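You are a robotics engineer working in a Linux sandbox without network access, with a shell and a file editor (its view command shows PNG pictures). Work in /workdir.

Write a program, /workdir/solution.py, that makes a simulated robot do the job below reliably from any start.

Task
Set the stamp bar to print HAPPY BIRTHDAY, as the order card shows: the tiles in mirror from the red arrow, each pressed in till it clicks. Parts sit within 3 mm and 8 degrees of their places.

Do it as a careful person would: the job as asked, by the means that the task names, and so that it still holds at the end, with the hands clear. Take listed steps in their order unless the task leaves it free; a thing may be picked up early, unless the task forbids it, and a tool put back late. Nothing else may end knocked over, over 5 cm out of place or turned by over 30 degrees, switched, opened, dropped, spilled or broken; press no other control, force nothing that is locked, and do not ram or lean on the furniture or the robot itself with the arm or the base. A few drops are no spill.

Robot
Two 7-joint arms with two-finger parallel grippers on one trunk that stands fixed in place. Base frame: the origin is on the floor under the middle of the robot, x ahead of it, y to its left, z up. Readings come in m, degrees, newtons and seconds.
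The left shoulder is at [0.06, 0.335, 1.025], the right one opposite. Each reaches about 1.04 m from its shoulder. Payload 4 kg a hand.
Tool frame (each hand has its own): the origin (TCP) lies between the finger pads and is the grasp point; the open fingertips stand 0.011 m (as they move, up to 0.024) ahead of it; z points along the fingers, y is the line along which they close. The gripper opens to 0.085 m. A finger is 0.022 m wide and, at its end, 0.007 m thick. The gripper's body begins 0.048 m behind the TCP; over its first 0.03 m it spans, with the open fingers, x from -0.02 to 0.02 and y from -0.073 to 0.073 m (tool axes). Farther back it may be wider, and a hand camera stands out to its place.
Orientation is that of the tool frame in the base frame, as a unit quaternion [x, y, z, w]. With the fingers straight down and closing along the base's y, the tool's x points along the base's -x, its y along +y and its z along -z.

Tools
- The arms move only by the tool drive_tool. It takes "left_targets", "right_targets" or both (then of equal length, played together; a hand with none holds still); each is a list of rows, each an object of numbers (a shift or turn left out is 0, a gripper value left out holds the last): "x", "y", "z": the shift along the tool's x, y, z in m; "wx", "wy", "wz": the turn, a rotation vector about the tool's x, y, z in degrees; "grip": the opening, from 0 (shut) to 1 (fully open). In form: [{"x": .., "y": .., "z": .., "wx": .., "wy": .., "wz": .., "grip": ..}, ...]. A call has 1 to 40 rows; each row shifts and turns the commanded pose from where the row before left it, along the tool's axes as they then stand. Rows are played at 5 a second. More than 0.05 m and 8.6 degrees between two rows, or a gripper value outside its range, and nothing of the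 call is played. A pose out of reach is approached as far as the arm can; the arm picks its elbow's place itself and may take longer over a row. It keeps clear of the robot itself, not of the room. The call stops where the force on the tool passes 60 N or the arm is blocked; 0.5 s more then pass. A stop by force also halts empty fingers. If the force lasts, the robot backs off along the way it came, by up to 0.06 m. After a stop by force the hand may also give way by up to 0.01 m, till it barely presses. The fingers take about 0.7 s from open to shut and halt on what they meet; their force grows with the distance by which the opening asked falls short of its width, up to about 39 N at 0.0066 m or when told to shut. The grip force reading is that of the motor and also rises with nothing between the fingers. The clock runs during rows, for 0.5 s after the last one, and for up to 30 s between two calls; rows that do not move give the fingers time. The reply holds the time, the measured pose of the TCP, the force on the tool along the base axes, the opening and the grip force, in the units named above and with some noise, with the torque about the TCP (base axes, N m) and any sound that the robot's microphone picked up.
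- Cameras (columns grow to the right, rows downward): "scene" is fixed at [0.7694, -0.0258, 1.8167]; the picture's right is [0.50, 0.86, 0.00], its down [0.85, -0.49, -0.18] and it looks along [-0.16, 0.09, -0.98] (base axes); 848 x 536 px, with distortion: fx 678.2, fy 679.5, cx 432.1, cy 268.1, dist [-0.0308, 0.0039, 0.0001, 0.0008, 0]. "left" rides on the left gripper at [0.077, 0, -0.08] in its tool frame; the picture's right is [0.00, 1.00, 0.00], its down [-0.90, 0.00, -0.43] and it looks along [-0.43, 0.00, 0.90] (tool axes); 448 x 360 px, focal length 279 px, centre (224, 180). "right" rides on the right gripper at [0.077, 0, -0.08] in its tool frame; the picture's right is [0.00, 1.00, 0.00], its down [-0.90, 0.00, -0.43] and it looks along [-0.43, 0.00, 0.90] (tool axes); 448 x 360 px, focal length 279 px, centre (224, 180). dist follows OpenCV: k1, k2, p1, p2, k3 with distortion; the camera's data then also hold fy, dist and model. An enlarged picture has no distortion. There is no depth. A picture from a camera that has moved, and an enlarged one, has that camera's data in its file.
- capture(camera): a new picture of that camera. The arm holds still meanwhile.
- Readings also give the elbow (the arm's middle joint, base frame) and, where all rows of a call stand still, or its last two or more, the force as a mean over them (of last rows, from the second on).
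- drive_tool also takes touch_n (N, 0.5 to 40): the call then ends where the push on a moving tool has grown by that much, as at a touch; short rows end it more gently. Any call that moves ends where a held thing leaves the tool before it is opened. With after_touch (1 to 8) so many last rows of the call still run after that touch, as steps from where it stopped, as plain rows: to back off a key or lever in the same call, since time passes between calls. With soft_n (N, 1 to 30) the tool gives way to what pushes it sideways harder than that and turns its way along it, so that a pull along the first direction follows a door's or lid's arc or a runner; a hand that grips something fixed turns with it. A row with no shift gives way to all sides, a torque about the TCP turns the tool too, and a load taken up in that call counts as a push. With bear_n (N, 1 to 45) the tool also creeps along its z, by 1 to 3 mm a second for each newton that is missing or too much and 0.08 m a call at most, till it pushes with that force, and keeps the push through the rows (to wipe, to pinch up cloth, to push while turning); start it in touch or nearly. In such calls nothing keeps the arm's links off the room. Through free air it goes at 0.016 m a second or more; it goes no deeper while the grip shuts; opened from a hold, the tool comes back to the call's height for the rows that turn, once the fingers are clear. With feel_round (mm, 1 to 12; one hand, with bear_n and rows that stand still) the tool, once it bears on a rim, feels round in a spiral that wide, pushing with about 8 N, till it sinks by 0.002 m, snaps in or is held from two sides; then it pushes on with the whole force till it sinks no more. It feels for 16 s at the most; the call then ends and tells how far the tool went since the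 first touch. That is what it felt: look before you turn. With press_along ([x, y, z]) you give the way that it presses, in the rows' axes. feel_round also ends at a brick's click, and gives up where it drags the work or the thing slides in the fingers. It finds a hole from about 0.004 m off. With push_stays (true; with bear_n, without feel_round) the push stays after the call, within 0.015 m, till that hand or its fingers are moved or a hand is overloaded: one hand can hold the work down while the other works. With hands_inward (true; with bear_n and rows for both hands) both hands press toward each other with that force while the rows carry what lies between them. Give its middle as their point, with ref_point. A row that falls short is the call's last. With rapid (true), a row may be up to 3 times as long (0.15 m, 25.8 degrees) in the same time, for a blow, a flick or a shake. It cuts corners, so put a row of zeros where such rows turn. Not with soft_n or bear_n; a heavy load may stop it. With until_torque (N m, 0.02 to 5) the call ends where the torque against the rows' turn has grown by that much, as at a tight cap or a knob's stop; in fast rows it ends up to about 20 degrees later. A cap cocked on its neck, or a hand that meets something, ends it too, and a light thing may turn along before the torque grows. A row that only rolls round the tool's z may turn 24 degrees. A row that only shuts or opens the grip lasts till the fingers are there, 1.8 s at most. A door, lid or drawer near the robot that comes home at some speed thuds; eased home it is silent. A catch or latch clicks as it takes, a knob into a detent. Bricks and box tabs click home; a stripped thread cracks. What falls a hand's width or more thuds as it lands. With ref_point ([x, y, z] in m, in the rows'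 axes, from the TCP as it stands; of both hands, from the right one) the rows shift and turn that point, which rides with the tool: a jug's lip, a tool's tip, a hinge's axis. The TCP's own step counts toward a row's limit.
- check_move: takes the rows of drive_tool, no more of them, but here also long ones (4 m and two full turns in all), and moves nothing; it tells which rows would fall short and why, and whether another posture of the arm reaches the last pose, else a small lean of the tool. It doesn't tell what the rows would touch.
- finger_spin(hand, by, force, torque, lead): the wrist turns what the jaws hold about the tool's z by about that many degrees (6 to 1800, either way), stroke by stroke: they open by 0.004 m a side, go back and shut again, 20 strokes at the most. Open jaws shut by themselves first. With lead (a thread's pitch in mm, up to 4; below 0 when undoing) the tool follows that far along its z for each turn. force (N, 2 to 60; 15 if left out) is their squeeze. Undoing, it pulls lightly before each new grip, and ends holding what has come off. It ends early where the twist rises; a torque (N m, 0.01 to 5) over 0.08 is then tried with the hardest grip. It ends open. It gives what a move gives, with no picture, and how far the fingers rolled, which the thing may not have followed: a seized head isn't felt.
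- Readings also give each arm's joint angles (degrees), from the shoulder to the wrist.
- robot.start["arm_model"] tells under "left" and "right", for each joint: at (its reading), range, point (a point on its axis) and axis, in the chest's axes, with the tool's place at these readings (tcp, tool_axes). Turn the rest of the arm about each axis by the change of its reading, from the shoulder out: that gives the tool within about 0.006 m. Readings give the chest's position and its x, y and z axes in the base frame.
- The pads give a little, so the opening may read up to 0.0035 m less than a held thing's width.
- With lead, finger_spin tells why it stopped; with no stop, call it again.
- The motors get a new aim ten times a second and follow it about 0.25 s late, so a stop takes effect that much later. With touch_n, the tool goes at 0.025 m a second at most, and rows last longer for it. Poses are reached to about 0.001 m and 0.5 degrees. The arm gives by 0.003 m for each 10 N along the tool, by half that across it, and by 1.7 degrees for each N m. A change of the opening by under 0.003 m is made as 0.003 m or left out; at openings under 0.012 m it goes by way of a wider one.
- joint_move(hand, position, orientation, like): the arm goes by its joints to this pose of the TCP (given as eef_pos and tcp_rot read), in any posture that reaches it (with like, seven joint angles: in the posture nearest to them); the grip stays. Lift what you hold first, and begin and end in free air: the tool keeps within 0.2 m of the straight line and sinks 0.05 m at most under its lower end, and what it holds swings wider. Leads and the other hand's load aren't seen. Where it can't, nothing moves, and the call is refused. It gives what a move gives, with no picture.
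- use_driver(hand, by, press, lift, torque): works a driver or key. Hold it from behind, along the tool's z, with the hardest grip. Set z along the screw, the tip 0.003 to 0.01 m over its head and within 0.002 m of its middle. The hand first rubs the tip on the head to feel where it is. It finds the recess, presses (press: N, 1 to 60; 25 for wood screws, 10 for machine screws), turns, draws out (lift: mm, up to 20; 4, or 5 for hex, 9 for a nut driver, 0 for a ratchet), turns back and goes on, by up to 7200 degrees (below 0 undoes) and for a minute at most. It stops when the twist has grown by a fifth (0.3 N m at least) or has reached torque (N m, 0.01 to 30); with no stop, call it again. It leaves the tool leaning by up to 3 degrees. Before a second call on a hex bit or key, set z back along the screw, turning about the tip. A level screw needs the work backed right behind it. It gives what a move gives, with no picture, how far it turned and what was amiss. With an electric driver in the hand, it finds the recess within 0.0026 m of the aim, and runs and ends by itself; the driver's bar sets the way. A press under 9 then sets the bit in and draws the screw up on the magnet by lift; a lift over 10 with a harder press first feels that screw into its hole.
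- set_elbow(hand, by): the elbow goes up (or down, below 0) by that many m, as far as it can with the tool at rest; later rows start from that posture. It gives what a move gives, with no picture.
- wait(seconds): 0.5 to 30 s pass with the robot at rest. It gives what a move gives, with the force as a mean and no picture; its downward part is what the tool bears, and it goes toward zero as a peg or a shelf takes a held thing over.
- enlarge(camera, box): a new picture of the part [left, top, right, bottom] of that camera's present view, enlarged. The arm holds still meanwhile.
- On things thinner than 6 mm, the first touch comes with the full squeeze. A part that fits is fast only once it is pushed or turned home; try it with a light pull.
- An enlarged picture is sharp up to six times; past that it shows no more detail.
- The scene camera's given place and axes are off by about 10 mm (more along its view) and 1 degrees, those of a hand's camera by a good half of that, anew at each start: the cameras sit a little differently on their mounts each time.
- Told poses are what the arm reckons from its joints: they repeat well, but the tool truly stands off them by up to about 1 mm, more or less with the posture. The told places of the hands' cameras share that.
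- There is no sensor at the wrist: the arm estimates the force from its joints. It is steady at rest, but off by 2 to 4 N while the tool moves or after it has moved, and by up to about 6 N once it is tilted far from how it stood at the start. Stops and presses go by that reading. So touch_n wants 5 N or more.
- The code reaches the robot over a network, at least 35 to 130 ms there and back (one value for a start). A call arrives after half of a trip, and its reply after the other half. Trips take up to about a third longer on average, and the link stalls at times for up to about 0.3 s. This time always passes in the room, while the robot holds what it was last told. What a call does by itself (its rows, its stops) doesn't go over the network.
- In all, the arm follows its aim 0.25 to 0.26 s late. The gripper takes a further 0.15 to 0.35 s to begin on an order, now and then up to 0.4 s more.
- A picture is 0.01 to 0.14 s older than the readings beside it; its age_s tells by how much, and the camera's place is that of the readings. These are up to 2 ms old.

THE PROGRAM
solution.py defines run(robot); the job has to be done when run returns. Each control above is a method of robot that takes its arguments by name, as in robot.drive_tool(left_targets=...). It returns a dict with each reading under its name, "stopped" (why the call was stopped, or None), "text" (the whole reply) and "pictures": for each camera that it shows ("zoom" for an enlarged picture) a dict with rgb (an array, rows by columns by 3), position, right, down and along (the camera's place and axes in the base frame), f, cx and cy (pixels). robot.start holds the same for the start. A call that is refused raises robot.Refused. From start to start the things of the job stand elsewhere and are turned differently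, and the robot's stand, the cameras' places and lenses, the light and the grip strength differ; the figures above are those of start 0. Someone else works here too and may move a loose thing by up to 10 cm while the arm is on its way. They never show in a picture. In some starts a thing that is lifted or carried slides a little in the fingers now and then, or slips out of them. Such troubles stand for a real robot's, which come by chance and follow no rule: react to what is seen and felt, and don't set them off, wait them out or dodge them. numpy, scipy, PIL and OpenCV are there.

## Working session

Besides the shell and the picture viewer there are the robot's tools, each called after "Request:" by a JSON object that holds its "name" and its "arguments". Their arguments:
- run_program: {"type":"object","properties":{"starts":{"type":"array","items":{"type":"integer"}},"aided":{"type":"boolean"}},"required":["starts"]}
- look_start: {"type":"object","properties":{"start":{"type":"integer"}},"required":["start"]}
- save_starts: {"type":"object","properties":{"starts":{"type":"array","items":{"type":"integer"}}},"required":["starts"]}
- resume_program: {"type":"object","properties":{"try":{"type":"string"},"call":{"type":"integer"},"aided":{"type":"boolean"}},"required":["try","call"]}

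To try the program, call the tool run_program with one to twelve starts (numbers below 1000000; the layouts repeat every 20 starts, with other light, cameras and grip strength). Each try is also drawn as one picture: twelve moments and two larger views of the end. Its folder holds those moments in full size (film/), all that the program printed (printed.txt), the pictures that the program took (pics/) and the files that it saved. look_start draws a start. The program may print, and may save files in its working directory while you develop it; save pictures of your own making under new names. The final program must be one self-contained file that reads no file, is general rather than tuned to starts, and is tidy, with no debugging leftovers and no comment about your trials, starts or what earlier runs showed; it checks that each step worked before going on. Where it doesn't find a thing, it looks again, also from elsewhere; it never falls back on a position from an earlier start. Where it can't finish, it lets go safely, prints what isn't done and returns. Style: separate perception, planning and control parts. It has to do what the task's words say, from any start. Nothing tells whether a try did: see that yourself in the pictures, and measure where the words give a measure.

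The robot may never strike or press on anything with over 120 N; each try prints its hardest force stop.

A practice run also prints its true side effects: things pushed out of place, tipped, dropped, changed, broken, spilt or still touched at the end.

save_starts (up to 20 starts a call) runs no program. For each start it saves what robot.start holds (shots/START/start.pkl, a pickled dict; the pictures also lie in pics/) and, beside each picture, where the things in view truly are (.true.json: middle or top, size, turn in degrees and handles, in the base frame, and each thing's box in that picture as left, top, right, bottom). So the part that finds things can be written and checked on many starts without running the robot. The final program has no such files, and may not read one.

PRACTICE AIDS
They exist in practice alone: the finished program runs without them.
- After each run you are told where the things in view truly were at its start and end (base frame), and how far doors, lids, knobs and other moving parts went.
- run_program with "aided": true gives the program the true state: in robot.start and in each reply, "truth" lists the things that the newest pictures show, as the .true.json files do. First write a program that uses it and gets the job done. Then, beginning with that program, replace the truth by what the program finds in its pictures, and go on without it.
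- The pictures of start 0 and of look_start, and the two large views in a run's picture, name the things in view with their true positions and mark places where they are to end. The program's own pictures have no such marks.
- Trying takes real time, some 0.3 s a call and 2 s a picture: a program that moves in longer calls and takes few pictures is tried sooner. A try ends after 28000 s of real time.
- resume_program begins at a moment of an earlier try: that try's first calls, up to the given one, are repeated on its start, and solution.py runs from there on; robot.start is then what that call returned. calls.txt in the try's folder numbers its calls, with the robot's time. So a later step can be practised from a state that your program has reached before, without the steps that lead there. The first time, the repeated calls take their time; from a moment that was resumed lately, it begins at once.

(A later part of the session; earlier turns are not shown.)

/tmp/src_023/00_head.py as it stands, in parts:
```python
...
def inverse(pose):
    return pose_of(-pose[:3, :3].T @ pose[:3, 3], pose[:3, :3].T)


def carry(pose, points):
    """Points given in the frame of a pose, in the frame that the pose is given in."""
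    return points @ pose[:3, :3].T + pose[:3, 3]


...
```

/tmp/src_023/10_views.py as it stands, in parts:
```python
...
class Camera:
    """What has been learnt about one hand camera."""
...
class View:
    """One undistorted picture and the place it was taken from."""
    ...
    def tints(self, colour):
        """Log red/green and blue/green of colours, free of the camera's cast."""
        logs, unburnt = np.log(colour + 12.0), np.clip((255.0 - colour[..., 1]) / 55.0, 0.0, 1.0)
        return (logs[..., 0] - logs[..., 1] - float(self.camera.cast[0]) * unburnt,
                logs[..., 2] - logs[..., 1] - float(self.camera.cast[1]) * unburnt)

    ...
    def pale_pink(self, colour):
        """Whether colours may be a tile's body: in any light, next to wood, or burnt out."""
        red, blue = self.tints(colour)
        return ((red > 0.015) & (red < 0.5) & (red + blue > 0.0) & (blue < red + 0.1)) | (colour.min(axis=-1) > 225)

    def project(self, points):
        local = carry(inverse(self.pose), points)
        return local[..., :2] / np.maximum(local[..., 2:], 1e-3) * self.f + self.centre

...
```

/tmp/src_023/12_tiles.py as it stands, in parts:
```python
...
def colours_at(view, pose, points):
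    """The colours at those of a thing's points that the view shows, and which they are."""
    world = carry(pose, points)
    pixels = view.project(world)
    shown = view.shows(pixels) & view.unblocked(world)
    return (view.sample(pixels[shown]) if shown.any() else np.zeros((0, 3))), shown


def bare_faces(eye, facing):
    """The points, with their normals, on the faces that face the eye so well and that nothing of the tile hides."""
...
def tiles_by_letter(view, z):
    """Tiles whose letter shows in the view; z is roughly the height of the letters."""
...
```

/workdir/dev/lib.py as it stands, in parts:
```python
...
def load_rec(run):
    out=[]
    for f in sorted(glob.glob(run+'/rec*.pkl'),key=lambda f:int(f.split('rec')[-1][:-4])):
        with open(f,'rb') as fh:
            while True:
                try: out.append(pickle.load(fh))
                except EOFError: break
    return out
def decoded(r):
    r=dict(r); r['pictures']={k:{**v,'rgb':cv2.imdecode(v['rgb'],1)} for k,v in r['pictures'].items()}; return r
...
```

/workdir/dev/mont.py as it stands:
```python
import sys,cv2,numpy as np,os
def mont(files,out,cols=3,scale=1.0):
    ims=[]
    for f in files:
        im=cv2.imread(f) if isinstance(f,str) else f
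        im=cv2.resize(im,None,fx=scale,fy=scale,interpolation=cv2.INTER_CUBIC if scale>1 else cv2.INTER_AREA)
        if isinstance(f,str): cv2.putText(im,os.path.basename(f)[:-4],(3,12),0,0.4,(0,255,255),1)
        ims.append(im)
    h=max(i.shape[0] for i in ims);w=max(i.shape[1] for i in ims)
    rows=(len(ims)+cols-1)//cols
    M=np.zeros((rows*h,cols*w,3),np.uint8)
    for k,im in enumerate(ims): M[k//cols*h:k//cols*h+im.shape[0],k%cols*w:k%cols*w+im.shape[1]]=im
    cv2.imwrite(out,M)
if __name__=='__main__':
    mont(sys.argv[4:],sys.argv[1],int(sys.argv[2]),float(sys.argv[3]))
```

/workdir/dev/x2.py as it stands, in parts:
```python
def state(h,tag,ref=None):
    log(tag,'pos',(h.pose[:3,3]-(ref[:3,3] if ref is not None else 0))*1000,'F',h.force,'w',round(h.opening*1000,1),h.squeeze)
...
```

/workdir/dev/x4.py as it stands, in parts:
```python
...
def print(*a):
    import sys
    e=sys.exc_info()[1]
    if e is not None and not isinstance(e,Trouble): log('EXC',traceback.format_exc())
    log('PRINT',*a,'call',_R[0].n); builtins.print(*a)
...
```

View /workdir/dev/m.png

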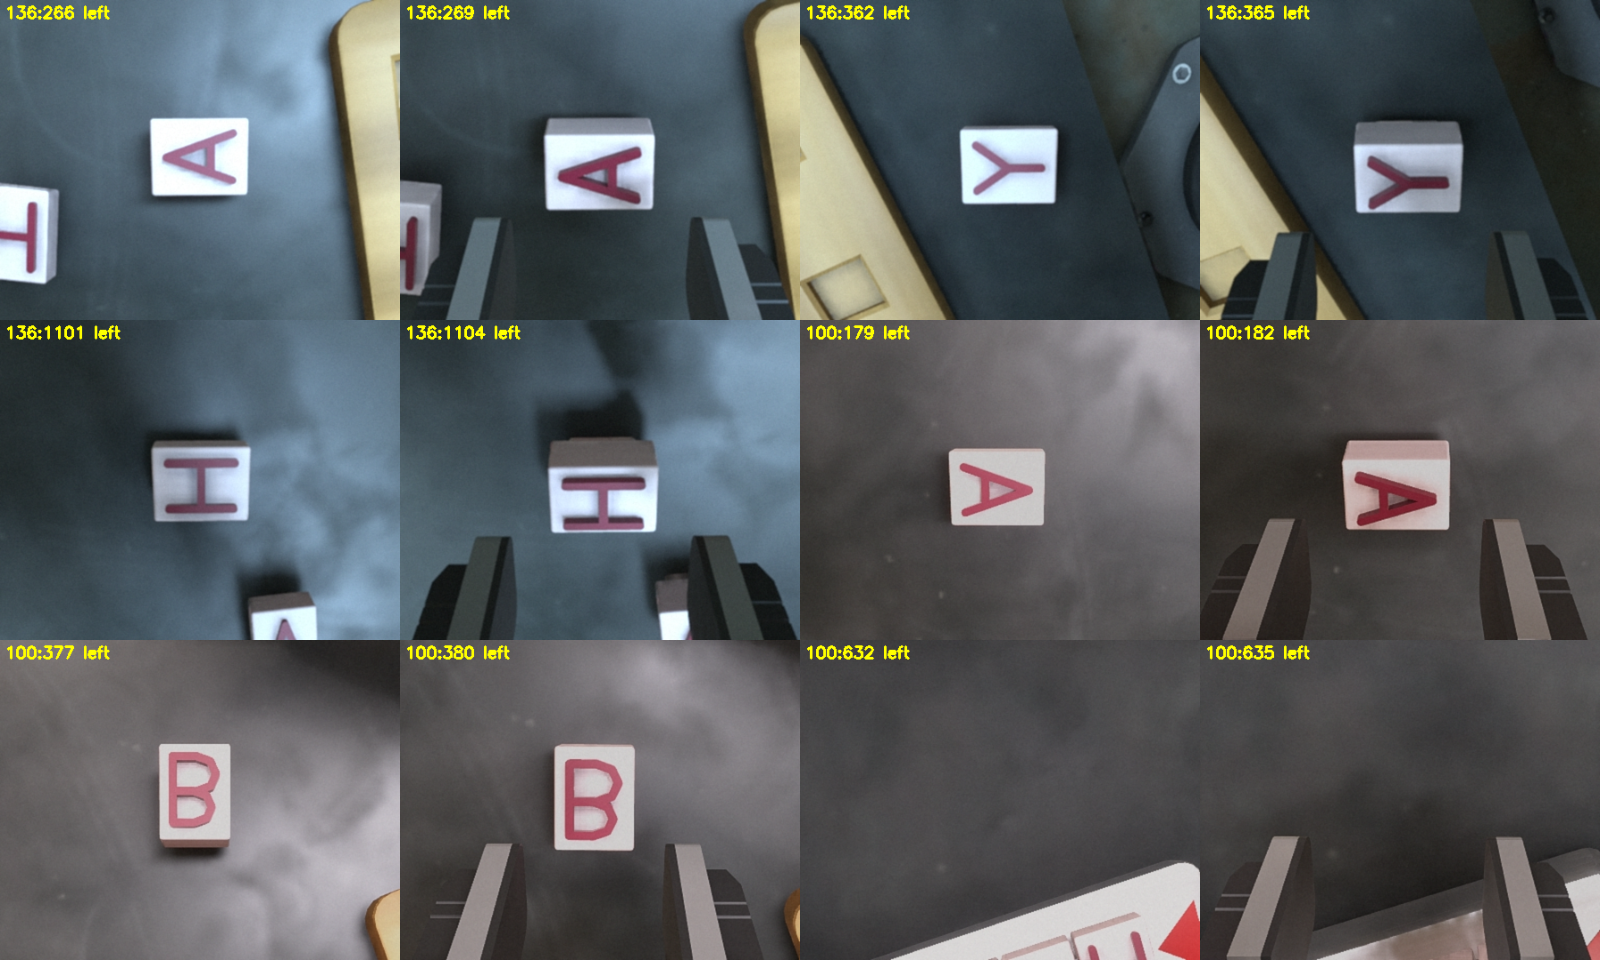

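```bash
cd /workdir; grep -n "pale_pink\|pinkness\|tints(\|pink_share\|\.cast\|learn_cast" src/*.py | grep -v "def " | cut -c1-170; cat > dev/t.py <<'E'
exec(open('/workdir/dev/lib.py').read())
for run,calls,known in (('028_start136',(266,269,362,365,1101,1104),'AAYYHH'),('028_start100',(179,182,377,380),'AABB')):
    rec=load_rec('runs/'+run); st=pickle.load(open(f'runs/{run}/state.pkl','rb')); cam=Camera(*st['cams'][0])
    keep=pink_share
    for n in calls:
        v=View(decoded(rec[n][2])['pictures']['zoom'],cam)
        pink_share=lambda *a:1.0
        ts=tiles_by_letter(v,st['z']+.021); pink_share=keep
        t=min(ts,key=lambda t:np.linalg.norm(v.project(t.middle)-v.size/2),default=None)
        if t is None: print(run,n,'none'); continue
        P,N=bare_faces(carry(inverse(t.pose),v.eye),.2); c,sh=colours_at(v,t.pose,P); N=N[sh]
        top=N[:,2]>.5; side=~top
        f=lambda c:(np.median(c,axis=0).round(),np.round([np.median(x) for x in v.tints(c)],3),round(v.pale_pink(c).mean(),2)) if len(c) else None
        print(run[-3:],n,t.letter,round(t.quality,2),'pink',round(pink_share([v],t.pose),2),'max',v.rgb.reshape(-1,3).max(axis=0),'top',f(c[top]),'side',f(c[side]))
E
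python dev/t.py
```

```text
src/10_views.py:17:            self.cast = np.median(tint[grey], axis=0)
src/10_views.py:56:        return (logs[..., 0] - logs[..., 1] - float(self.camera.cast[0]) * unburnt,
src/10_views.py:57:                logs[..., 2] - logs[..., 1] - float(self.camera.cast[1]) * unburnt)
src/10_views.py:61:        red, blue = self.tints(colour)
src/10_views.py:66:        red, blue = self.tints(colour)
src/11_bar.py:56:    red, _ = view.tints(view.sample(pixels))
src/12_tiles.py:157:                red, _ = view.tints(face)
src/12_tiles.py:158:                votes += list(view.pale_pink(face) & (red < np.median(red) + 0.17))
src/12_tiles.py:170:            values.append(np.percentile(view.pinkness(colour), 85))
src/12_tiles.py:184:        redness = view.tints(colour)[0]
src/12_tiles.py:252:                and outline > 0.25 and pink_share(views, pose) > 0.75 and not (best and best.quality > quality)):
src/12_tiles.py:265:    if (pink := pink_share(views, pose)) < 0.6:
src/12_tiles.py:336:    pink = view.pinkness(view.colour).astype(np.float32)
src/12_tiles.py:378:        pink = view.pinkness(small)
src/12_tiles.py:379:        pale = view.pale_pink(small).astype(np.float32)
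src/12_tiles.py:454:        return support(found, pose, [OUTLINE], 0.6 * MM)[0] * pink_share([view], pose), pose
src/12_tiles.py:530:        return inverse(pose) @ tool, share * (count > 40 and pink_share([view], pose) > 0.7)
src/12_tiles.py:545:    pink = view.pinkness(colour)
src/12_tiles.py:546:    red, blue = view.tints(colour)
src/40_scout.py:63:            hand.camera.learn_cast([view for view, _ in scans[k::2]])
136 266 A 1.07 pink 1.0 max [255 255 255] top (array([253., 254., 254.], dtype=float32), array([-0.005, -0.   ], dtype=float32), np.float64(1.0)) side None
136 269 A 1.13 pink 0.5 max [250 255 255] top (array([230., 249., 255.], dtype=float32), array([-0.058,  0.017], dtype=float32), np.float64(0.68)) side (array([134., 140., 154.], dtype=float32), array([0.014, 0.049], dtype=float32), np.float64(0.42))
136 362 Y 1.09 pink 0.38 max [232 255 255] top (array([224., 253., 255.], dtype=float32), array([-0.107,  0.005], dtype=float32), np.float64(0.38)) side None
136 365 Y 1.15 pink 0.56 max [222 243 255] top (array([195., 207., 230.], dtype=float32), array([-0.007,  0.066], dtype=float32), np.float64(0.24)) side (array([102., 107., 116.], dtype=float32), array([0.019, 0.028], dtype=float32), np.float64(0.71))
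136 1101 H 1.17 pink 0.32 max [237 255 255] top (array([172., 185., 207.], dtype=float32), array([-0.009,  0.052], dtype=float32), np.float64(0.32)) side None
136 1104 H 1.09 pink 0.76 max [251 255 255] top (array([210., 226., 253.], dtype=float32), array([-0.035,  0.078], dtype=float32), np.float64(0.16)) side (array([93., 88., 87.], dtype=float32), array([ 0.109, -0.041], dtype=float32), np.float64(1.0))
100 179 A 1.1 pink 0.0 max [217 205 204] top (array([201., 200., 199.], dtype=float32), array([-0.008, -0.036], dtype=float32), np.float64(0.0)) side None
100 182 A 1.1 pink 0.78 max [211 205 204] top (array([201., 196., 195.], dtype=float32), array([ 0.005, -0.036], dtype=float32), np.float64(0.28)) side (array([182., 154., 151.], dtype=float32), array([ 0.139, -0.045], dtype=float32), np.float64(1.0))
100 377 B 1.18 pink 0.0 max [228 215 215] top (array([212., 209., 209.], dtype=float32), array([-0.004, -0.03 ], dtype=float32), np.float64(0.0)) side None
100 380 B 1.08 pink 0.0 max [221 210 210] top (array([207., 204., 204.], dtype=float32), array([-0.004, -0.032], dtype=float32), np.float64(0.0)) side None
```

```bash
cd /workdir; cat src/11_bar.py; sed -n 125,246p src/10_views.py
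```

```text
# =============================================================================
# Perception: the bar, and the cameras' mounts
# =============================================================================

SLOT_EDGES = polygon_samples(rectangle(SLOT_MOUTH / 2), 2.0 * MM, 1.5 * MM)
LEVEL_SLACK = (5 * MM, 5 * MM, 0.2 * MM, 0.002, 0.002, 0.02)      # for a bar that may have slid over the table


def seat_in_bar(slot):
    """Pose in the bar's frame of a tile that is home in that slot."""
    return pose_of([SLOT_X[slot], 0.0, SEATED_Z])


def bar_model(filled=()):
    """Edge model of the bar: the mouths of its empty slots and the letters in the filled ones."""
    points, along, outward = SLOT_EDGES
    empty = [k for k in range(len(TEXT)) if k not in filled]
    mouths = (points[None] + SLOT_X[empty, None, None] * X).reshape(-1, 3)
    along, outward = np.tile(along, (len(empty), 1)), np.tile(outward, (len(empty), 1))

    def model(eye):
        edges = Edges.seen_from(eye, mouths, along, outward, DARK_INSIDE)
        letters = []
        for k in filled:
            seat = seat_in_bar(k)
            local_eye = eye - seat[:3, 3]
            edges = edges.only(~hidden_by(grown(TILE_BODY, 1.5 * MM), edges.points - seat[:3, 3], local_eye))
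            letter = glyph_edges(TEXT[k], local_eye)
            letters.append(letter.only(slice(None, None, 3)).moved(seat))
        return Edges.joined([edges] + letters)

    return model


def comb_template(yaw, step):
    """Zero-mean pattern of the bright bar with its dark slots, turned by yaw."""
    half = np.abs(about(Z, yaw)[:2, :2]) @ (BAR_BOX[1, :2] + 2 * MM)
    x, y = np.meshgrid(*(np.arange(-n, n + 1) * step for n in np.ceil(half / step)))
    local = np.stack([x, y], axis=-1) @ about(Z, yaw)[:2, :2]
    slot = np.clip(np.round((SLOT_X[0] - local[..., 0]) / SLOT_PITCH), 0, len(TEXT) - 1).astype(int)
    off_x, off_y = np.abs(local[..., 0] - SLOT_X[slot]), np.abs(local[..., 1])
    on_bar = (np.abs(local) < BAR_BOX[1, :2] - 3 * MM).all(axis=-1)
    dark = (off_x < SLOT_MOUTH[0] / 2) & (off_y < SLOT_MOUTH[1] / 2)
    bright = on_bar & ~dark
    rib = bright & (off_y < SLOT_MOUTH[1] / 2)
    pattern = bright / bright.sum() + rib / rib.sum() - 2.0 * dark / dark.sum()
    return pattern.astype(np.float32)


def arrow_redness(view, bar):
    """How red the bar is where its arrow should be; 0 if that is out of the picture."""
    spots = carry(bar, ARROW_SPOTS)
    pixels = view.project(spots)
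    if not (view.shows(pixels) & view.unblocked(spots)).all():
        return 0.0
    red, _ = view.tints(view.sample(pixels))
    return float(np.median(red))


def search_bar(view, top_z, yaws, area):
    """The pose, with its middle in the area, at which the empty bar's pattern best fits a wide view."""
    step, pad = 2.0 * MM, 0.18
    low = area[0] - pad
    shape = np.ceil((area[1] - area[0] + 2 * pad) / step).astype(int)
    plane = pose_of([0.0, 0.0, top_z])
    grey = np.log(view.colour.min(axis=2) + 20.0)
    detail = np.clip(grey - cv2.GaussianBlur(grey, (0, 0), 6.0), -0.5, 0.5) * clear_of_fingers()
    flat = view.flatten(detail.astype(np.float32), plane, low, step, shape)
    best, rim = (None, -np.inf), round(pad / step)
    for yaw in yaws:
        response = cv2.filter2D(flat, -1, comb_template(yaw, step), borderType=cv2.BORDER_CONSTANT)
        _, strength, _, cell = cv2.minMaxLoc(response[rim:-rim, rim:-rim])
        if strength > best[1]:
            best = (pose_of([*(area[0] + np.array(cell) * step), top_z], about(Z, yaw)), strength)
    return best[0]


def fit_bar(views, bar, filled=(), reaches=(4, 3, 2, 1.2, 0.8), slack=(0.03, 0.03, 0.01, 0.003, 0.01, 0.2)):
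    """Refines the bar's pose: (pose, matches, share of its edges that were found)."""
    pose, found = fit_pose(views, bar_model(filled), bar, reaches, slack=slack)
    share, count = support(found, pose, [DARK_INSIDE], 0.6 * MM)
    return pose, found, share if count >= 30 else 0.0


def fit_empty_bar(view, rough):
    """Like fit_bar, from a pose that may be whole slots off; None unless an end of the row settles that."""
    rough, _, _ = fit_bar([view], rough)
    fits = [fit_bar([view], rough @ pose_of(k * SLOT_PITCH * X), reaches=(2, 1.2, 0.8)) for k in range(-2, 3)]
    merits = np.array([(share - 0.5) * len(found[0].points) for _, found, share in fits])
    second, first = np.argsort(merits)[-2:]
    return fits[first] if fits[first][2] > 0.85 and merits[first] > merits[second] + 5.0 else None


def seek_bar(view, top_z, yaws, area):
    """The empty bar's fit in a wide view, or None. Till it is calibrated, a camera may misjudge its height."""
    errors = 0.05 * (view.eye[2] - top_z) * np.array([0, -1, 1, -2, 2, -3, 3])
    for error in errors[np.abs(errors) < 0.036]:
        if fit := fit_empty_bar(view, search_bar(view, top_z + error, yaws, area)):
            return fit
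    return None


def find_bar(views, top_z):
    """The empty bar's pose from wide views, or None."""
    best = (None, 0.0)
    for view in views:
        if fit := seek_bar(view, top_z, np.arange(0.0, 180.0, 3.0), WORK_AREA):
            pose, found, share = fit
            for turned in (pose, pose @ pose_of(axes=about(Z, 180.0))):
                if arrow_redness(view, turned) > 0.15 and share * len(found[0].points) > best[1]:
                    best = (turned, share * len(found[0].points))
    return best[0]


def bar_confirmed(view, bar, filled, found):
    """Whether the view shows the arrow or set letters in their places, and not just slots, which are all alike."""
    on_letters = found[0].points[:, 2] > MM
    misses = np.abs(found[0].misses(bar))[on_letters]
    if len(misses) >= 10:
        return np.mean(found[0].weights[on_letters] * (misses < max(0.7 * MM, found[0].pixel))) > 0.6
    return not filled and arrow_redness(view, bar) > 0.15


def bar_from_tiles(wide, close, tiles, filled, top_z):
    """The pose of a partly set bar, from tiles in a close view that may be some of its own; or None."""
    best = (None, 0.7)
    for tile, slot, turn in itertools.product(tiles, filled, (0.0, 180.0)):
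        if tile.letter == TEXT[slot] and tile.tilt < 15.0 and (turn == 0.0 or tile.letter in HALF_TURN_ALIKE):
            axes = about(Z, turn + np.degrees(np.arctan2(tile.pose[1, 0], tile.pose[0, 0])))
            seat = pose_of(close.at_height(close.project(tile.pose[:3, 3]), top_z + SEATED_Z), axes)
            pose, _, _ = fit_bar([close], seat @ inverse(seat_in_bar(slot)), filled, slack=LEVEL_SLACK)
            pose, _, share = fit_bar([wide, close], pose, filled, slack=LEVEL_SLACK)
            best = max(best, (pose, share), key=lambda entry: entry[1])
    return best[0]


def sight_bar(view, bar):
    """The empty bar's matches in one wide view, from a pose that is right to a few centimetres; or None."""
    yaws = np.degrees(np.arctan2(bar[1, 0], bar[0, 0])) + np.arange(-4.0, 5.0, 2.0)
    fit = seek_bar(view, bar[2, 3], yaws, bar[:2, 3] + [[-0.04], [0.04]])
    return fit[1][0] if fit else None


def fit_mount(camera, sightings, bar, top=None):
    """Sets a camera's mount so that its sightings of the bar agree; returns the bar's pose.

    top is a point of the bar's top that the hand has touched, if there is one.
    """
    spread = np.array([6 * MM, 6 * MM, 9 * MM] + [np.radians(0.7)] * 3)
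    trust = [np.sqrt(m.weights / max(m.weights.sum(), 150.0)) / (0.001 * np.linalg.norm(m.view.eye - bar[:3, 3]))
             for m in sightings]

    def misses(x):
        camera.mount = nudged(np.eye(4), x[6:] * spread)
        pose = nudged(bar, x[:6] * spread)
        height = (pose[2, 3] - TABLE_Z + BAR_BOX[0, 2]) / (6 * MM)
        if top is not None:
            height = carry(inverse(pose), top)[2] / (0.2 * MM)
        plausible = [*x[6:], *(pose[:2, 2] / np.radians(1.0)), height]
        return np.concatenate([m.misses(pose) * t for m, t in zip(sightings, trust)] + [plausible, 0.1 * x[:6]])

    x = np.zeros(12)
    for _ in range(2):
        x = least_squares(misses, x, max_nfev=8).x
        misses(x)
        pose = nudged(bar, x[:6] * spread)
        trust = [t / np.sqrt(1.0 + (m.misses(pose) / (1.5 * MM)) ** 2) for m, t in zip(sightings, trust)]
    return pose


def agreeing(camera, sightings, bar):
    """The sightings, without those that the others do not bear out."""
    def discord(some):
        pose = fit_mount(camera, some, bar)
        return max(np.abs(m.misses(pose)).mean() for m in some)

    while len(sightings) > 3 and discord(sightings) > 1.3 * MM:
        sightings = min(itertools.combinations(sightings, len(sightings) - 1), key=discord)
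    return list(sightings)


    kind: np.ndarray

    @classmethod
    def seen_from(cls, eye, points, along, outward, kind):
        across = unit(np.cross(along, eye - points))
        across *= np.where(np.sum(across * outward, axis=1) < 0, -1.0, 1.0)[:, None]
        return cls(points, across, np.broadcast_to(kind, len(points)))

    @classmethod
    def joined(cls, parts):
        return cls(*(np.concatenate(column) for column in zip(*((p.points, p.across, p.kind) for p in parts))))

    def only(self, keep):
        return Edges(self.points[keep], self.across[keep], self.kind[keep])

    def moved(self, pose):
        return Edges(carry(pose, self.points), self.across @ pose[:3, :3].T, self.kind)


@dataclass
class Matches:
    """Edge points of a thing, each with the plane through the camera that it was seen in."""
    view: View
    points: np.ndarray
    planes: np.ndarray
    weights: np.ndarray
    kind: np.ndarray
    rise: np.ndarray            # 1 where the picture gets brighter outward, -1 where darker
    pixel: float = MM           # size of a pixel at the thing
    bleed: float = 0.0          # how far bright parts spread into dark ones

    def misses(self, pose):
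        local = carry(inverse(self.view.pose) @ pose, self.points)
        return np.sum(local * self.planes, axis=1) - self.rise * self.bleed


def match_edges(view, model, pose, reach):
    """Looks across each edge of the model, up to reach either way, for its like in the picture."""
    edges = model(carry(inverse(pose), view.eye))
    world = edges.moved(pose)
    pixels = view.project(world.points)
    keep = view.shows(pixels, 2.0) & view.unblocked(world.points)
    edges, world, pixels = edges.only(keep), world.only(keep), pixels[keep]
    if len(pixels) == 0:
        return Matches(view, edges.points, edges.points, np.zeros(0), edges.kind, np.zeros(0))
    per_mm = view.project(world.points + MM * world.across) - pixels
    scale = np.median(np.linalg.norm(per_mm, axis=1))
    normals = unit(per_mm)
    span = max(reach / MM * scale, 1.6)
    step = max(0.7, span / 12.0)
    count = int(np.ceil(span / step)) + 2
    offsets = np.arange(-count, count + 1) * step
    colour = view.sample(pixels[:, None] + normals[:, None] * offsets[None, :, None])
    level = colour[..., 1].mean(axis=1, keepdims=True) + 25.0
    slope = (colour[:, 2:] - colour[:, :-2]) / (2.0 * min(step, 1.2) * level[..., None])
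    green, less_pink = slope[..., 1], np.maximum(slope[..., 1] - slope[..., 0], 0.0)
    kind = edges.kind[:, None]
    response = np.where(kind == DARK_INSIDE, np.maximum(green, 0.0),
                        np.abs(green) + np.where(kind == OUTLINE, less_pink, 0.0))
    left, middle, right = response[:, :-2], response[:, 1:-1], response[:, 2:]
    nearness = np.exp(-0.5 * (offsets[2:-2] / (0.7 * span)) ** 2)
    merit = np.where((middle > left) & (middle >= right), middle / (middle + 0.05) * nearness, 0.0)
    rows, best = np.arange(len(pixels)), merit.argmax(axis=1)
    a, b, c = left[rows, best], middle[rows, best], right[rows, best]
    offset = offsets[2:-2][best] + 0.5 * step * np.clip((c - a) / np.maximum(2 * b - a - c, 1e-9), -1, 1)
    weights = np.where(merit[rows, best] > 0, b ** 2 / (b ** 2 + 0.02 ** 2), 0.0)
    target = (pixels + normals * offset[:, None] - view.centre) / view.f
    planes = unit(np.column_stack([normals, -np.sum(normals * target, axis=1)]))
    rise = np.tanh(green[rows, best + 1] / 0.1)
    return Matches(view, edges.points, planes, weights, edges.kind, rise, MM / scale)


def fit_pose(views, model, pose, reaches, slack=(0.03, 0.03, 0.03, 0.5, 0.5, 0.5), slack_axes=np.eye(3)):
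    """Pulls a model's pose onto the edges in the views; returns it with the last matches.

    slack tells how far the pose may plausibly move, along and about slack_axes (given in its own frame).
    """
    prior, axes = pose, block_diag(slack_axes, slack_axes)
    stiffness = axes @ np.diag((0.6 * MM / np.asarray(slack)) ** 2) @ axes.T
    for reach in reaches:
        found = [match_edges(view, model, pose, reach * MM) for view in views]
        for tolerance in (0.5 * reach * MM, 0.25 * reach * MM):
            back = inverse(pose) @ prior
            normal = block_diag(stiffness, 10.0 * np.eye(len(found)))
            pull = normal @ np.concatenate([back[:3, 3], cv2.Rodrigues(back[:3, :3])[0][:, 0],
                                            [0.4 * m.pixel - m.bleed for m in found]])
            for k, m in enumerate(found):
                planes = m.planes @ (m.view.pose[:3, :3].T @ pose[:3, :3])
                rows = np.hstack([planes, np.cross(m.points, planes), -np.outer(m.rise, np.eye(len(found))[k])])
                misses = m.misses(pose)
                weights = m.weights / (1.0 + (misses / max(tolerance, 1.2 * m.pixel)) ** 2) ** 2
                normal += rows.T @ (rows * weights[:, None])
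                pull -= rows.T @ (weights * misses)
            step = np.linalg.solve(normal, pull)
            pose = nudged(pose, step[:6])
            for m, change in zip(found, step[6:]):
                m.bleed = np.clip(m.bleed + change, -0.5 * m.pixel, 1.5 * m.pixel)
    return pose, found


def support(found, pose, kinds, tolerance=0.45 * MM):
    """Share of the expected edge points of these kinds that the pictures bear out, and their number."""
    hits = np.concatenate([
        (m.weights * np.exp(-(m.misses(pose) / max(tolerance, m.pixel)) ** 4))[np.isin(m.kind, kinds)] for m in found])
    return (hits.mean() if len(hits) else 0.0), len(hits)


def polygon_samples(outline, spacing, inset):
    """Points along an anticlockwise outline in z = 0, with the ways along and out of it."""
    points, along = [], []
    for a, b in zip(outline, np.roll(outline, -1, axis=0)):
        length = np.linalg.norm(b - a)
        for s in np.linspace(inset, length - inset, max(2, round(length / spacing))):
            points.append([*(a + (b - a) * s / length), 0.0])
            along.append([*((b - a) / length), 0.0])
    return np.array(points), np.array(along), np.cross(along, Z)


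def rectangle(half):
    return np.array([[1, -1], [1, 1], [-1, 1], [-1, -1]]) * np.asarray(half)
```

```bash
cd /workdir; wc -l src/*.py; cat src/10_views.py
```

```text
   168 src/00_head.py
   246 src/10_views.py
   181 src/11_bar.py
   558 src/12_tiles.py
    65 src/13_cloud.py
   115 src/14_table.py
   189 src/20_arm.py
   342 src/21_grasps.py
   271 src/30_control.py
   288 src/40_scout.py
   346 src/41_setter.py
  2769 total
# =============================================================================
# Perception: pictures and edge fitting
# =============================================================================

@dataclass
class Camera:
    """What has been learnt about one hand camera."""
    mount: np.ndarray = field(default_factory=lambda: np.eye(4))    # true pose in the told one
    cast: np.ndarray = field(default_factory=lambda: np.zeros(2))   # log red/green, blue/green of grey

    def learn_cast(self, views):
        colour = np.concatenate([cv2.blur(v.rgb, (5, 5))[:220:4, ::4].reshape(-1, 3) for v in views])
        logs = np.log(colour + 12.0)
        tint = logs[:, [0, 2]] - logs[:, [1]]
        grey = (np.abs(tint) < 0.15).all(axis=1) & (colour.max(axis=1) < 245) & (colour[:, 1] > 90)
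        if grey.sum() > 50:
            self.cast = np.median(tint[grey], axis=0)


class View:
    """One undistorted picture and the place it was taken from."""

    def __init__(self, picture, camera):
        axes = np.column_stack([picture["right"], picture["down"], picture["along"]])
        self.told = pose_of(picture["position"], Rotation.from_matrix(axes).as_matrix())
        self.camera = camera
        self.rgb = np.asarray(picture["rgb"])
        self.f = float(picture["f"])
        self.centre = np.array([picture["cx"], picture["cy"]]) - 0.5
        self.size = np.array(self.rgb.shape[1::-1])
        self.blockers = []                     # (pose, box) of things known to be in the way

    @property
    def pose(self):
        return self.told @ self.camera.mount

    @property
    def eye(self):
        return self.pose[:3, 3]

    def moved(self, shift):
        other = copy.copy(self)
        other.told = shifted(self.told, shift)
        return other

    def hide_tile(self, pose):
        self.blockers += [(pose, grown(box, MM)) for box in (TILE_BODY, TILE_FOOT, TILE_RELIEF)]

    def colour(self):
        return cv2.GaussianBlur(self.rgb.astype(np.float32), (0, 0), 0.9)

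    def tints(self, colour):
        """Log red/green and blue/green of colours, free of the camera's cast."""
        logs, unburnt = np.log(colour + 12.0), np.clip((255.0 - colour[..., 1]) / 55.0, 0.0, 1.0)
        return (logs[..., 0] - logs[..., 1] - float(self.camera.cast[0]) * unburnt,
                logs[..., 2] - logs[..., 1] - float(self.camera.cast[1]) * unburnt)

    def pinkness(self, colour):
        """Above 0 for pink and red; 0 or less for grey, wood, blue and green."""
        red, blue = self.tints(colour)
        return np.minimum(np.minimum(red, red + 1.5 * blue), 2.0 * red - 1.2 * blue)

    def pale_pink(self, colour):
        """Whether colours may be a tile's body: in any light, next to wood, or burnt out."""
        red, blue = self.tints(colour)
        return ((red > 0.015) & (red < 0.5) & (red + blue > 0.0) & (blue < red + 0.1)) | (colour.min(axis=-1) > 225)

    def project(self, points):
        local = carry(inverse(self.pose), points)
        return local[..., :2] / np.maximum(local[..., 2:], 1e-3) * self.f + self.centre

    def shows(self, pixels, border=1.0):
        return ((pixels >= border) & (pixels <= self.size - 1 - border)).all(axis=-1)

    def unblocked(self, points):
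        free = np.ones(len(points), bool)
        for pose, box in self.blockers:
            back = inverse(pose)
            free &= ~hidden_by(box, carry(back, points), carry(back, self.eye))
        return free

    def at_height(self, pixels, z):
        """Where the rays through the pixels meet a level plane."""
        flat = (np.asarray(pixels, float) - self.centre) / self.f
        rays = np.concatenate([flat, np.ones(flat.shape[:-1] + (1,))], axis=-1) @ self.pose[:3, :3].T
        return self.eye + rays * ((z - self.eye[2]) / np.minimum(rays[..., 2:], -1e-3))

    def sample(self, pixels):
        grid = np.asarray(pixels, np.float32).reshape(len(pixels), -1, 2)
        values = cv2.remap(self.colour, grid, None, cv2.INTER_LINEAR, borderMode=cv2.BORDER_REPLICATE)
        return values.reshape(pixels.shape[:-1] + (3,))

    def homography(self, plane):
        """Takes (x, y, 1) on the z = 0 plane of a pose to pixels."""
        local = inverse(self.pose) @ plane
        lens = np.array([[self.f, 0, self.centre[0]], [0, self.f, self.centre[1]], [0, 0, 1]])
        return lens @ local[:3, [0, 1, 3]]

    def flatten(self, image, plane, low, step, shape):
        """The image as it lies on a plane: columns along x, rows along y, from the point low."""
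        grid = np.array([[step, 0, low[0]], [0, step, low[1]], [0, 0, 1]])
        return cv2.warpPerspective(image, self.homography(plane) @ grid, tuple(shape),
                                   flags=cv2.INTER_LINEAR | cv2.WARP_INVERSE_MAP)


@functools.cache
def clear_of_fingers():
    """The part of a wide picture that the open fingers leave free."""
    mask = np.ones(PICTURE[::-1].astype(int), np.uint8)
    finger = np.array([[86, 216], [126, 216], [126, 280], [76, 360], [0, 360], [0, 280]])
    for outline in (finger, finger * [-1, 1] + [448, 0]):
        cv2.fillPoly(mask, [outline.astype(np.int32)], 0)
    return mask


DARK_INSIDE, OUTLINE, CREASE = range(3)


@dataclass
class Edges:
    """Points on a thing's visible edges, each with the way out across its edge."""
    points: np.ndarray
    across: np.ndarray
    kind: np.ndarray

    @classmethod
    def seen_from(cls, eye, points, along, outward, kind):
        across = unit(np.cross(along, eye - points))
        across *= np.where(np.sum(across * outward, axis=1) < 0, -1.0, 1.0)[:, None]
        return cls(points, across, np.broadcast_to(kind, len(points)))

    @classmethod
    def joined(cls, parts):
        return cls(*(np.concatenate(column) for column in zip(*((p.points, p.across, p.kind) for p in parts))))

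    def only(self, keep):
        return Edges(self.points[keep], self.across[keep], self.kind[keep])

    def moved(self, pose):
        return Edges(carry(pose, self.points), self.across @ pose[:3, :3].T, self.kind)


@dataclass
class Matches:
    """Edge points of a thing, each with the plane through the camera that it was seen in."""
    view: View
    points: np.ndarray
    planes: np.ndarray
    weights: np.ndarray
    kind: np.ndarray
    rise: np.ndarray            # 1 where the picture gets brighter outward, -1 where darker
    pixel: float = MM           # size of a pixel at the thing
    bleed: float = 0.0          # how far bright parts spread into dark ones

    def misses(self, pose):
        local = carry(inverse(self.view.pose) @ pose, self.points)
        return np.sum(local * self.planes, axis=1) - self.rise * self.bleed


def match_edges(view, model, pose, reach):
    """Looks across each edge of the model, up to reach either way, for its like in the picture."""
    edges = model(carry(inverse(pose), view.eye))
    world = edges.moved(pose)
    pixels = view.project(world.points)
    keep = view.shows(pixels, 2.0) & view.unblocked(world.points)
    edges, world, pixels = edges.only(keep), world.only(keep), pixels[keep]
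    if len(pixels) == 0:
        return Matches(view, edges.points, edges.points, np.zeros(0), edges.kind, np.zeros(0))
    per_mm = view.project(world.points + MM * world.across) - pixels
    scale = np.median(np.linalg.norm(per_mm, axis=1))
    normals = unit(per_mm)
    span = max(reach / MM * scale, 1.6)
    step = max(0.7, span / 12.0)
    count = int(np.ceil(span / step)) + 2
    offsets = np.arange(-count, count + 1) * step
    colour = view.sample(pixels[:, None] + normals[:, None] * offsets[None, :, None])
    level = colour[..., 1].mean(axis=1, keepdims=True) + 25.0
    slope = (colour[:, 2:] - colour[:, :-2]) / (2.0 * min(step, 1.2) * level[..., None])
    green, less_pink = slope[..., 1], np.maximum(slope[..., 1] - slope[..., 0], 0.0)
    kind = edges.kind[:, None]
    response = np.where(kind == DARK_INSIDE, np.maximum(green, 0.0),
                        np.abs(green) + np.where(kind == OUTLINE, less_pink, 0.0))
    left, middle, right = response[:, :-2], response[:, 1:-1], response[:, 2:]
    nearness = np.exp(-0.5 * (offsets[2:-2] / (0.7 * span)) ** 2)
    merit = np.where((middle > left) & (middle >= right), middle / (middle + 0.05) * nearness, 0.0)
    rows, best = np.arange(len(pixels)), merit.argmax(axis=1)
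    a, b, c = left[rows, best], middle[rows, best], right[rows, best]
    offset = offsets[2:-2][best] + 0.5 * step * np.clip((c - a) / np.maximum(2 * b - a - c, 1e-9), -1, 1)
    weights = np.where(merit[rows, best] > 0, b ** 2 / (b ** 2 + 0.02 ** 2), 0.0)
    target = (pixels + normals * offset[:, None] - view.centre) / view.f
    planes = unit(np.column_stack([normals, -np.sum(normals * target, axis=1)]))
    rise = np.tanh(green[rows, best + 1] / 0.1)
    return Matches(view, edges.points, planes, weights, edges.kind, rise, MM / scale)


def fit_pose(views, model, pose, reaches, slack=(0.03, 0.03, 0.03, 0.5, 0.5, 0.5), slack_axes=np.eye(3)):
    """Pulls a model's pose onto the edges in the views; returns it with the last matches.

    slack tells how far the pose may plausibly move, along and about slack_axes (given in its own frame).
    """
    prior, axes = pose, block_diag(slack_axes, slack_axes)
    stiffness = axes @ np.diag((0.6 * MM / np.asarray(slack)) ** 2) @ axes.T
    for reach in reaches:
        found = [match_edges(view, model, pose, reach * MM) for view in views]
        for tolerance in (0.5 * reach * MM, 0.25 * reach * MM):
            back = inverse(pose) @ prior
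            normal = block_diag(stiffness, 10.0 * np.eye(len(found)))
            pull = normal @ np.concatenate([back[:3, 3], cv2.Rodrigues(back[:3, :3])[0][:, 0],
                                            [0.4 * m.pixel - m.bleed for m in found]])
            for k, m in enumerate(found):
                planes = m.planes @ (m.view.pose[:3, :3].T @ pose[:3, :3])
                rows = np.hstack([planes, np.cross(m.points, planes), -np.outer(m.rise, np.eye(len(found))[k])])
                misses = m.misses(pose)
                weights = m.weights / (1.0 + (misses / max(tolerance, 1.2 * m.pixel)) ** 2) ** 2
                normal += rows.T @ (rows * weights[:, None])
                pull -= rows.T @ (weights * misses)
            step = np.linalg.solve(normal, pull)
            pose = nudged(pose, step[:6])
            for m, change in zip(found, step[6:]):
                m.bleed = np.clip(m.bleed + change, -0.5 * m.pixel, 1.5 * m.pixel)
    return pose, found


def support(found, pose, kinds, tolerance=0.45 * MM):
    """Share of the expected edge points of these kinds that the pictures bear out, and their number."""
    hits = np.concatenate([
        (m.weights * np.exp(-(m.misses(pose) / max(tolerance, m.pixel)) ** 4))[np.isin(m.kind, kinds)] for m in found])
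    return (hits.mean() if len(hits) else 0.0), len(hits)


def polygon_samples(outline, spacing, inset):
    """Points along an anticlockwise outline in z = 0, with the ways along and out of it."""
    points, along = [], []
    for a, b in zip(outline, np.roll(outline, -1, axis=0)):
        length = np.linalg.norm(b - a)
        for s in np.linspace(inset, length - inset, max(2, round(length / spacing))):
            points.append([*(a + (b - a) * s / length), 0.0])
            along.append([*((b - a) / length), 0.0])
    return np.array(points), np.array(along), np.cross(along, Z)


def rectangle(half):
    return np.array([[1, -1], [1, 1], [-1, 1], [-1, -1]]) * np.asarray(half)
```

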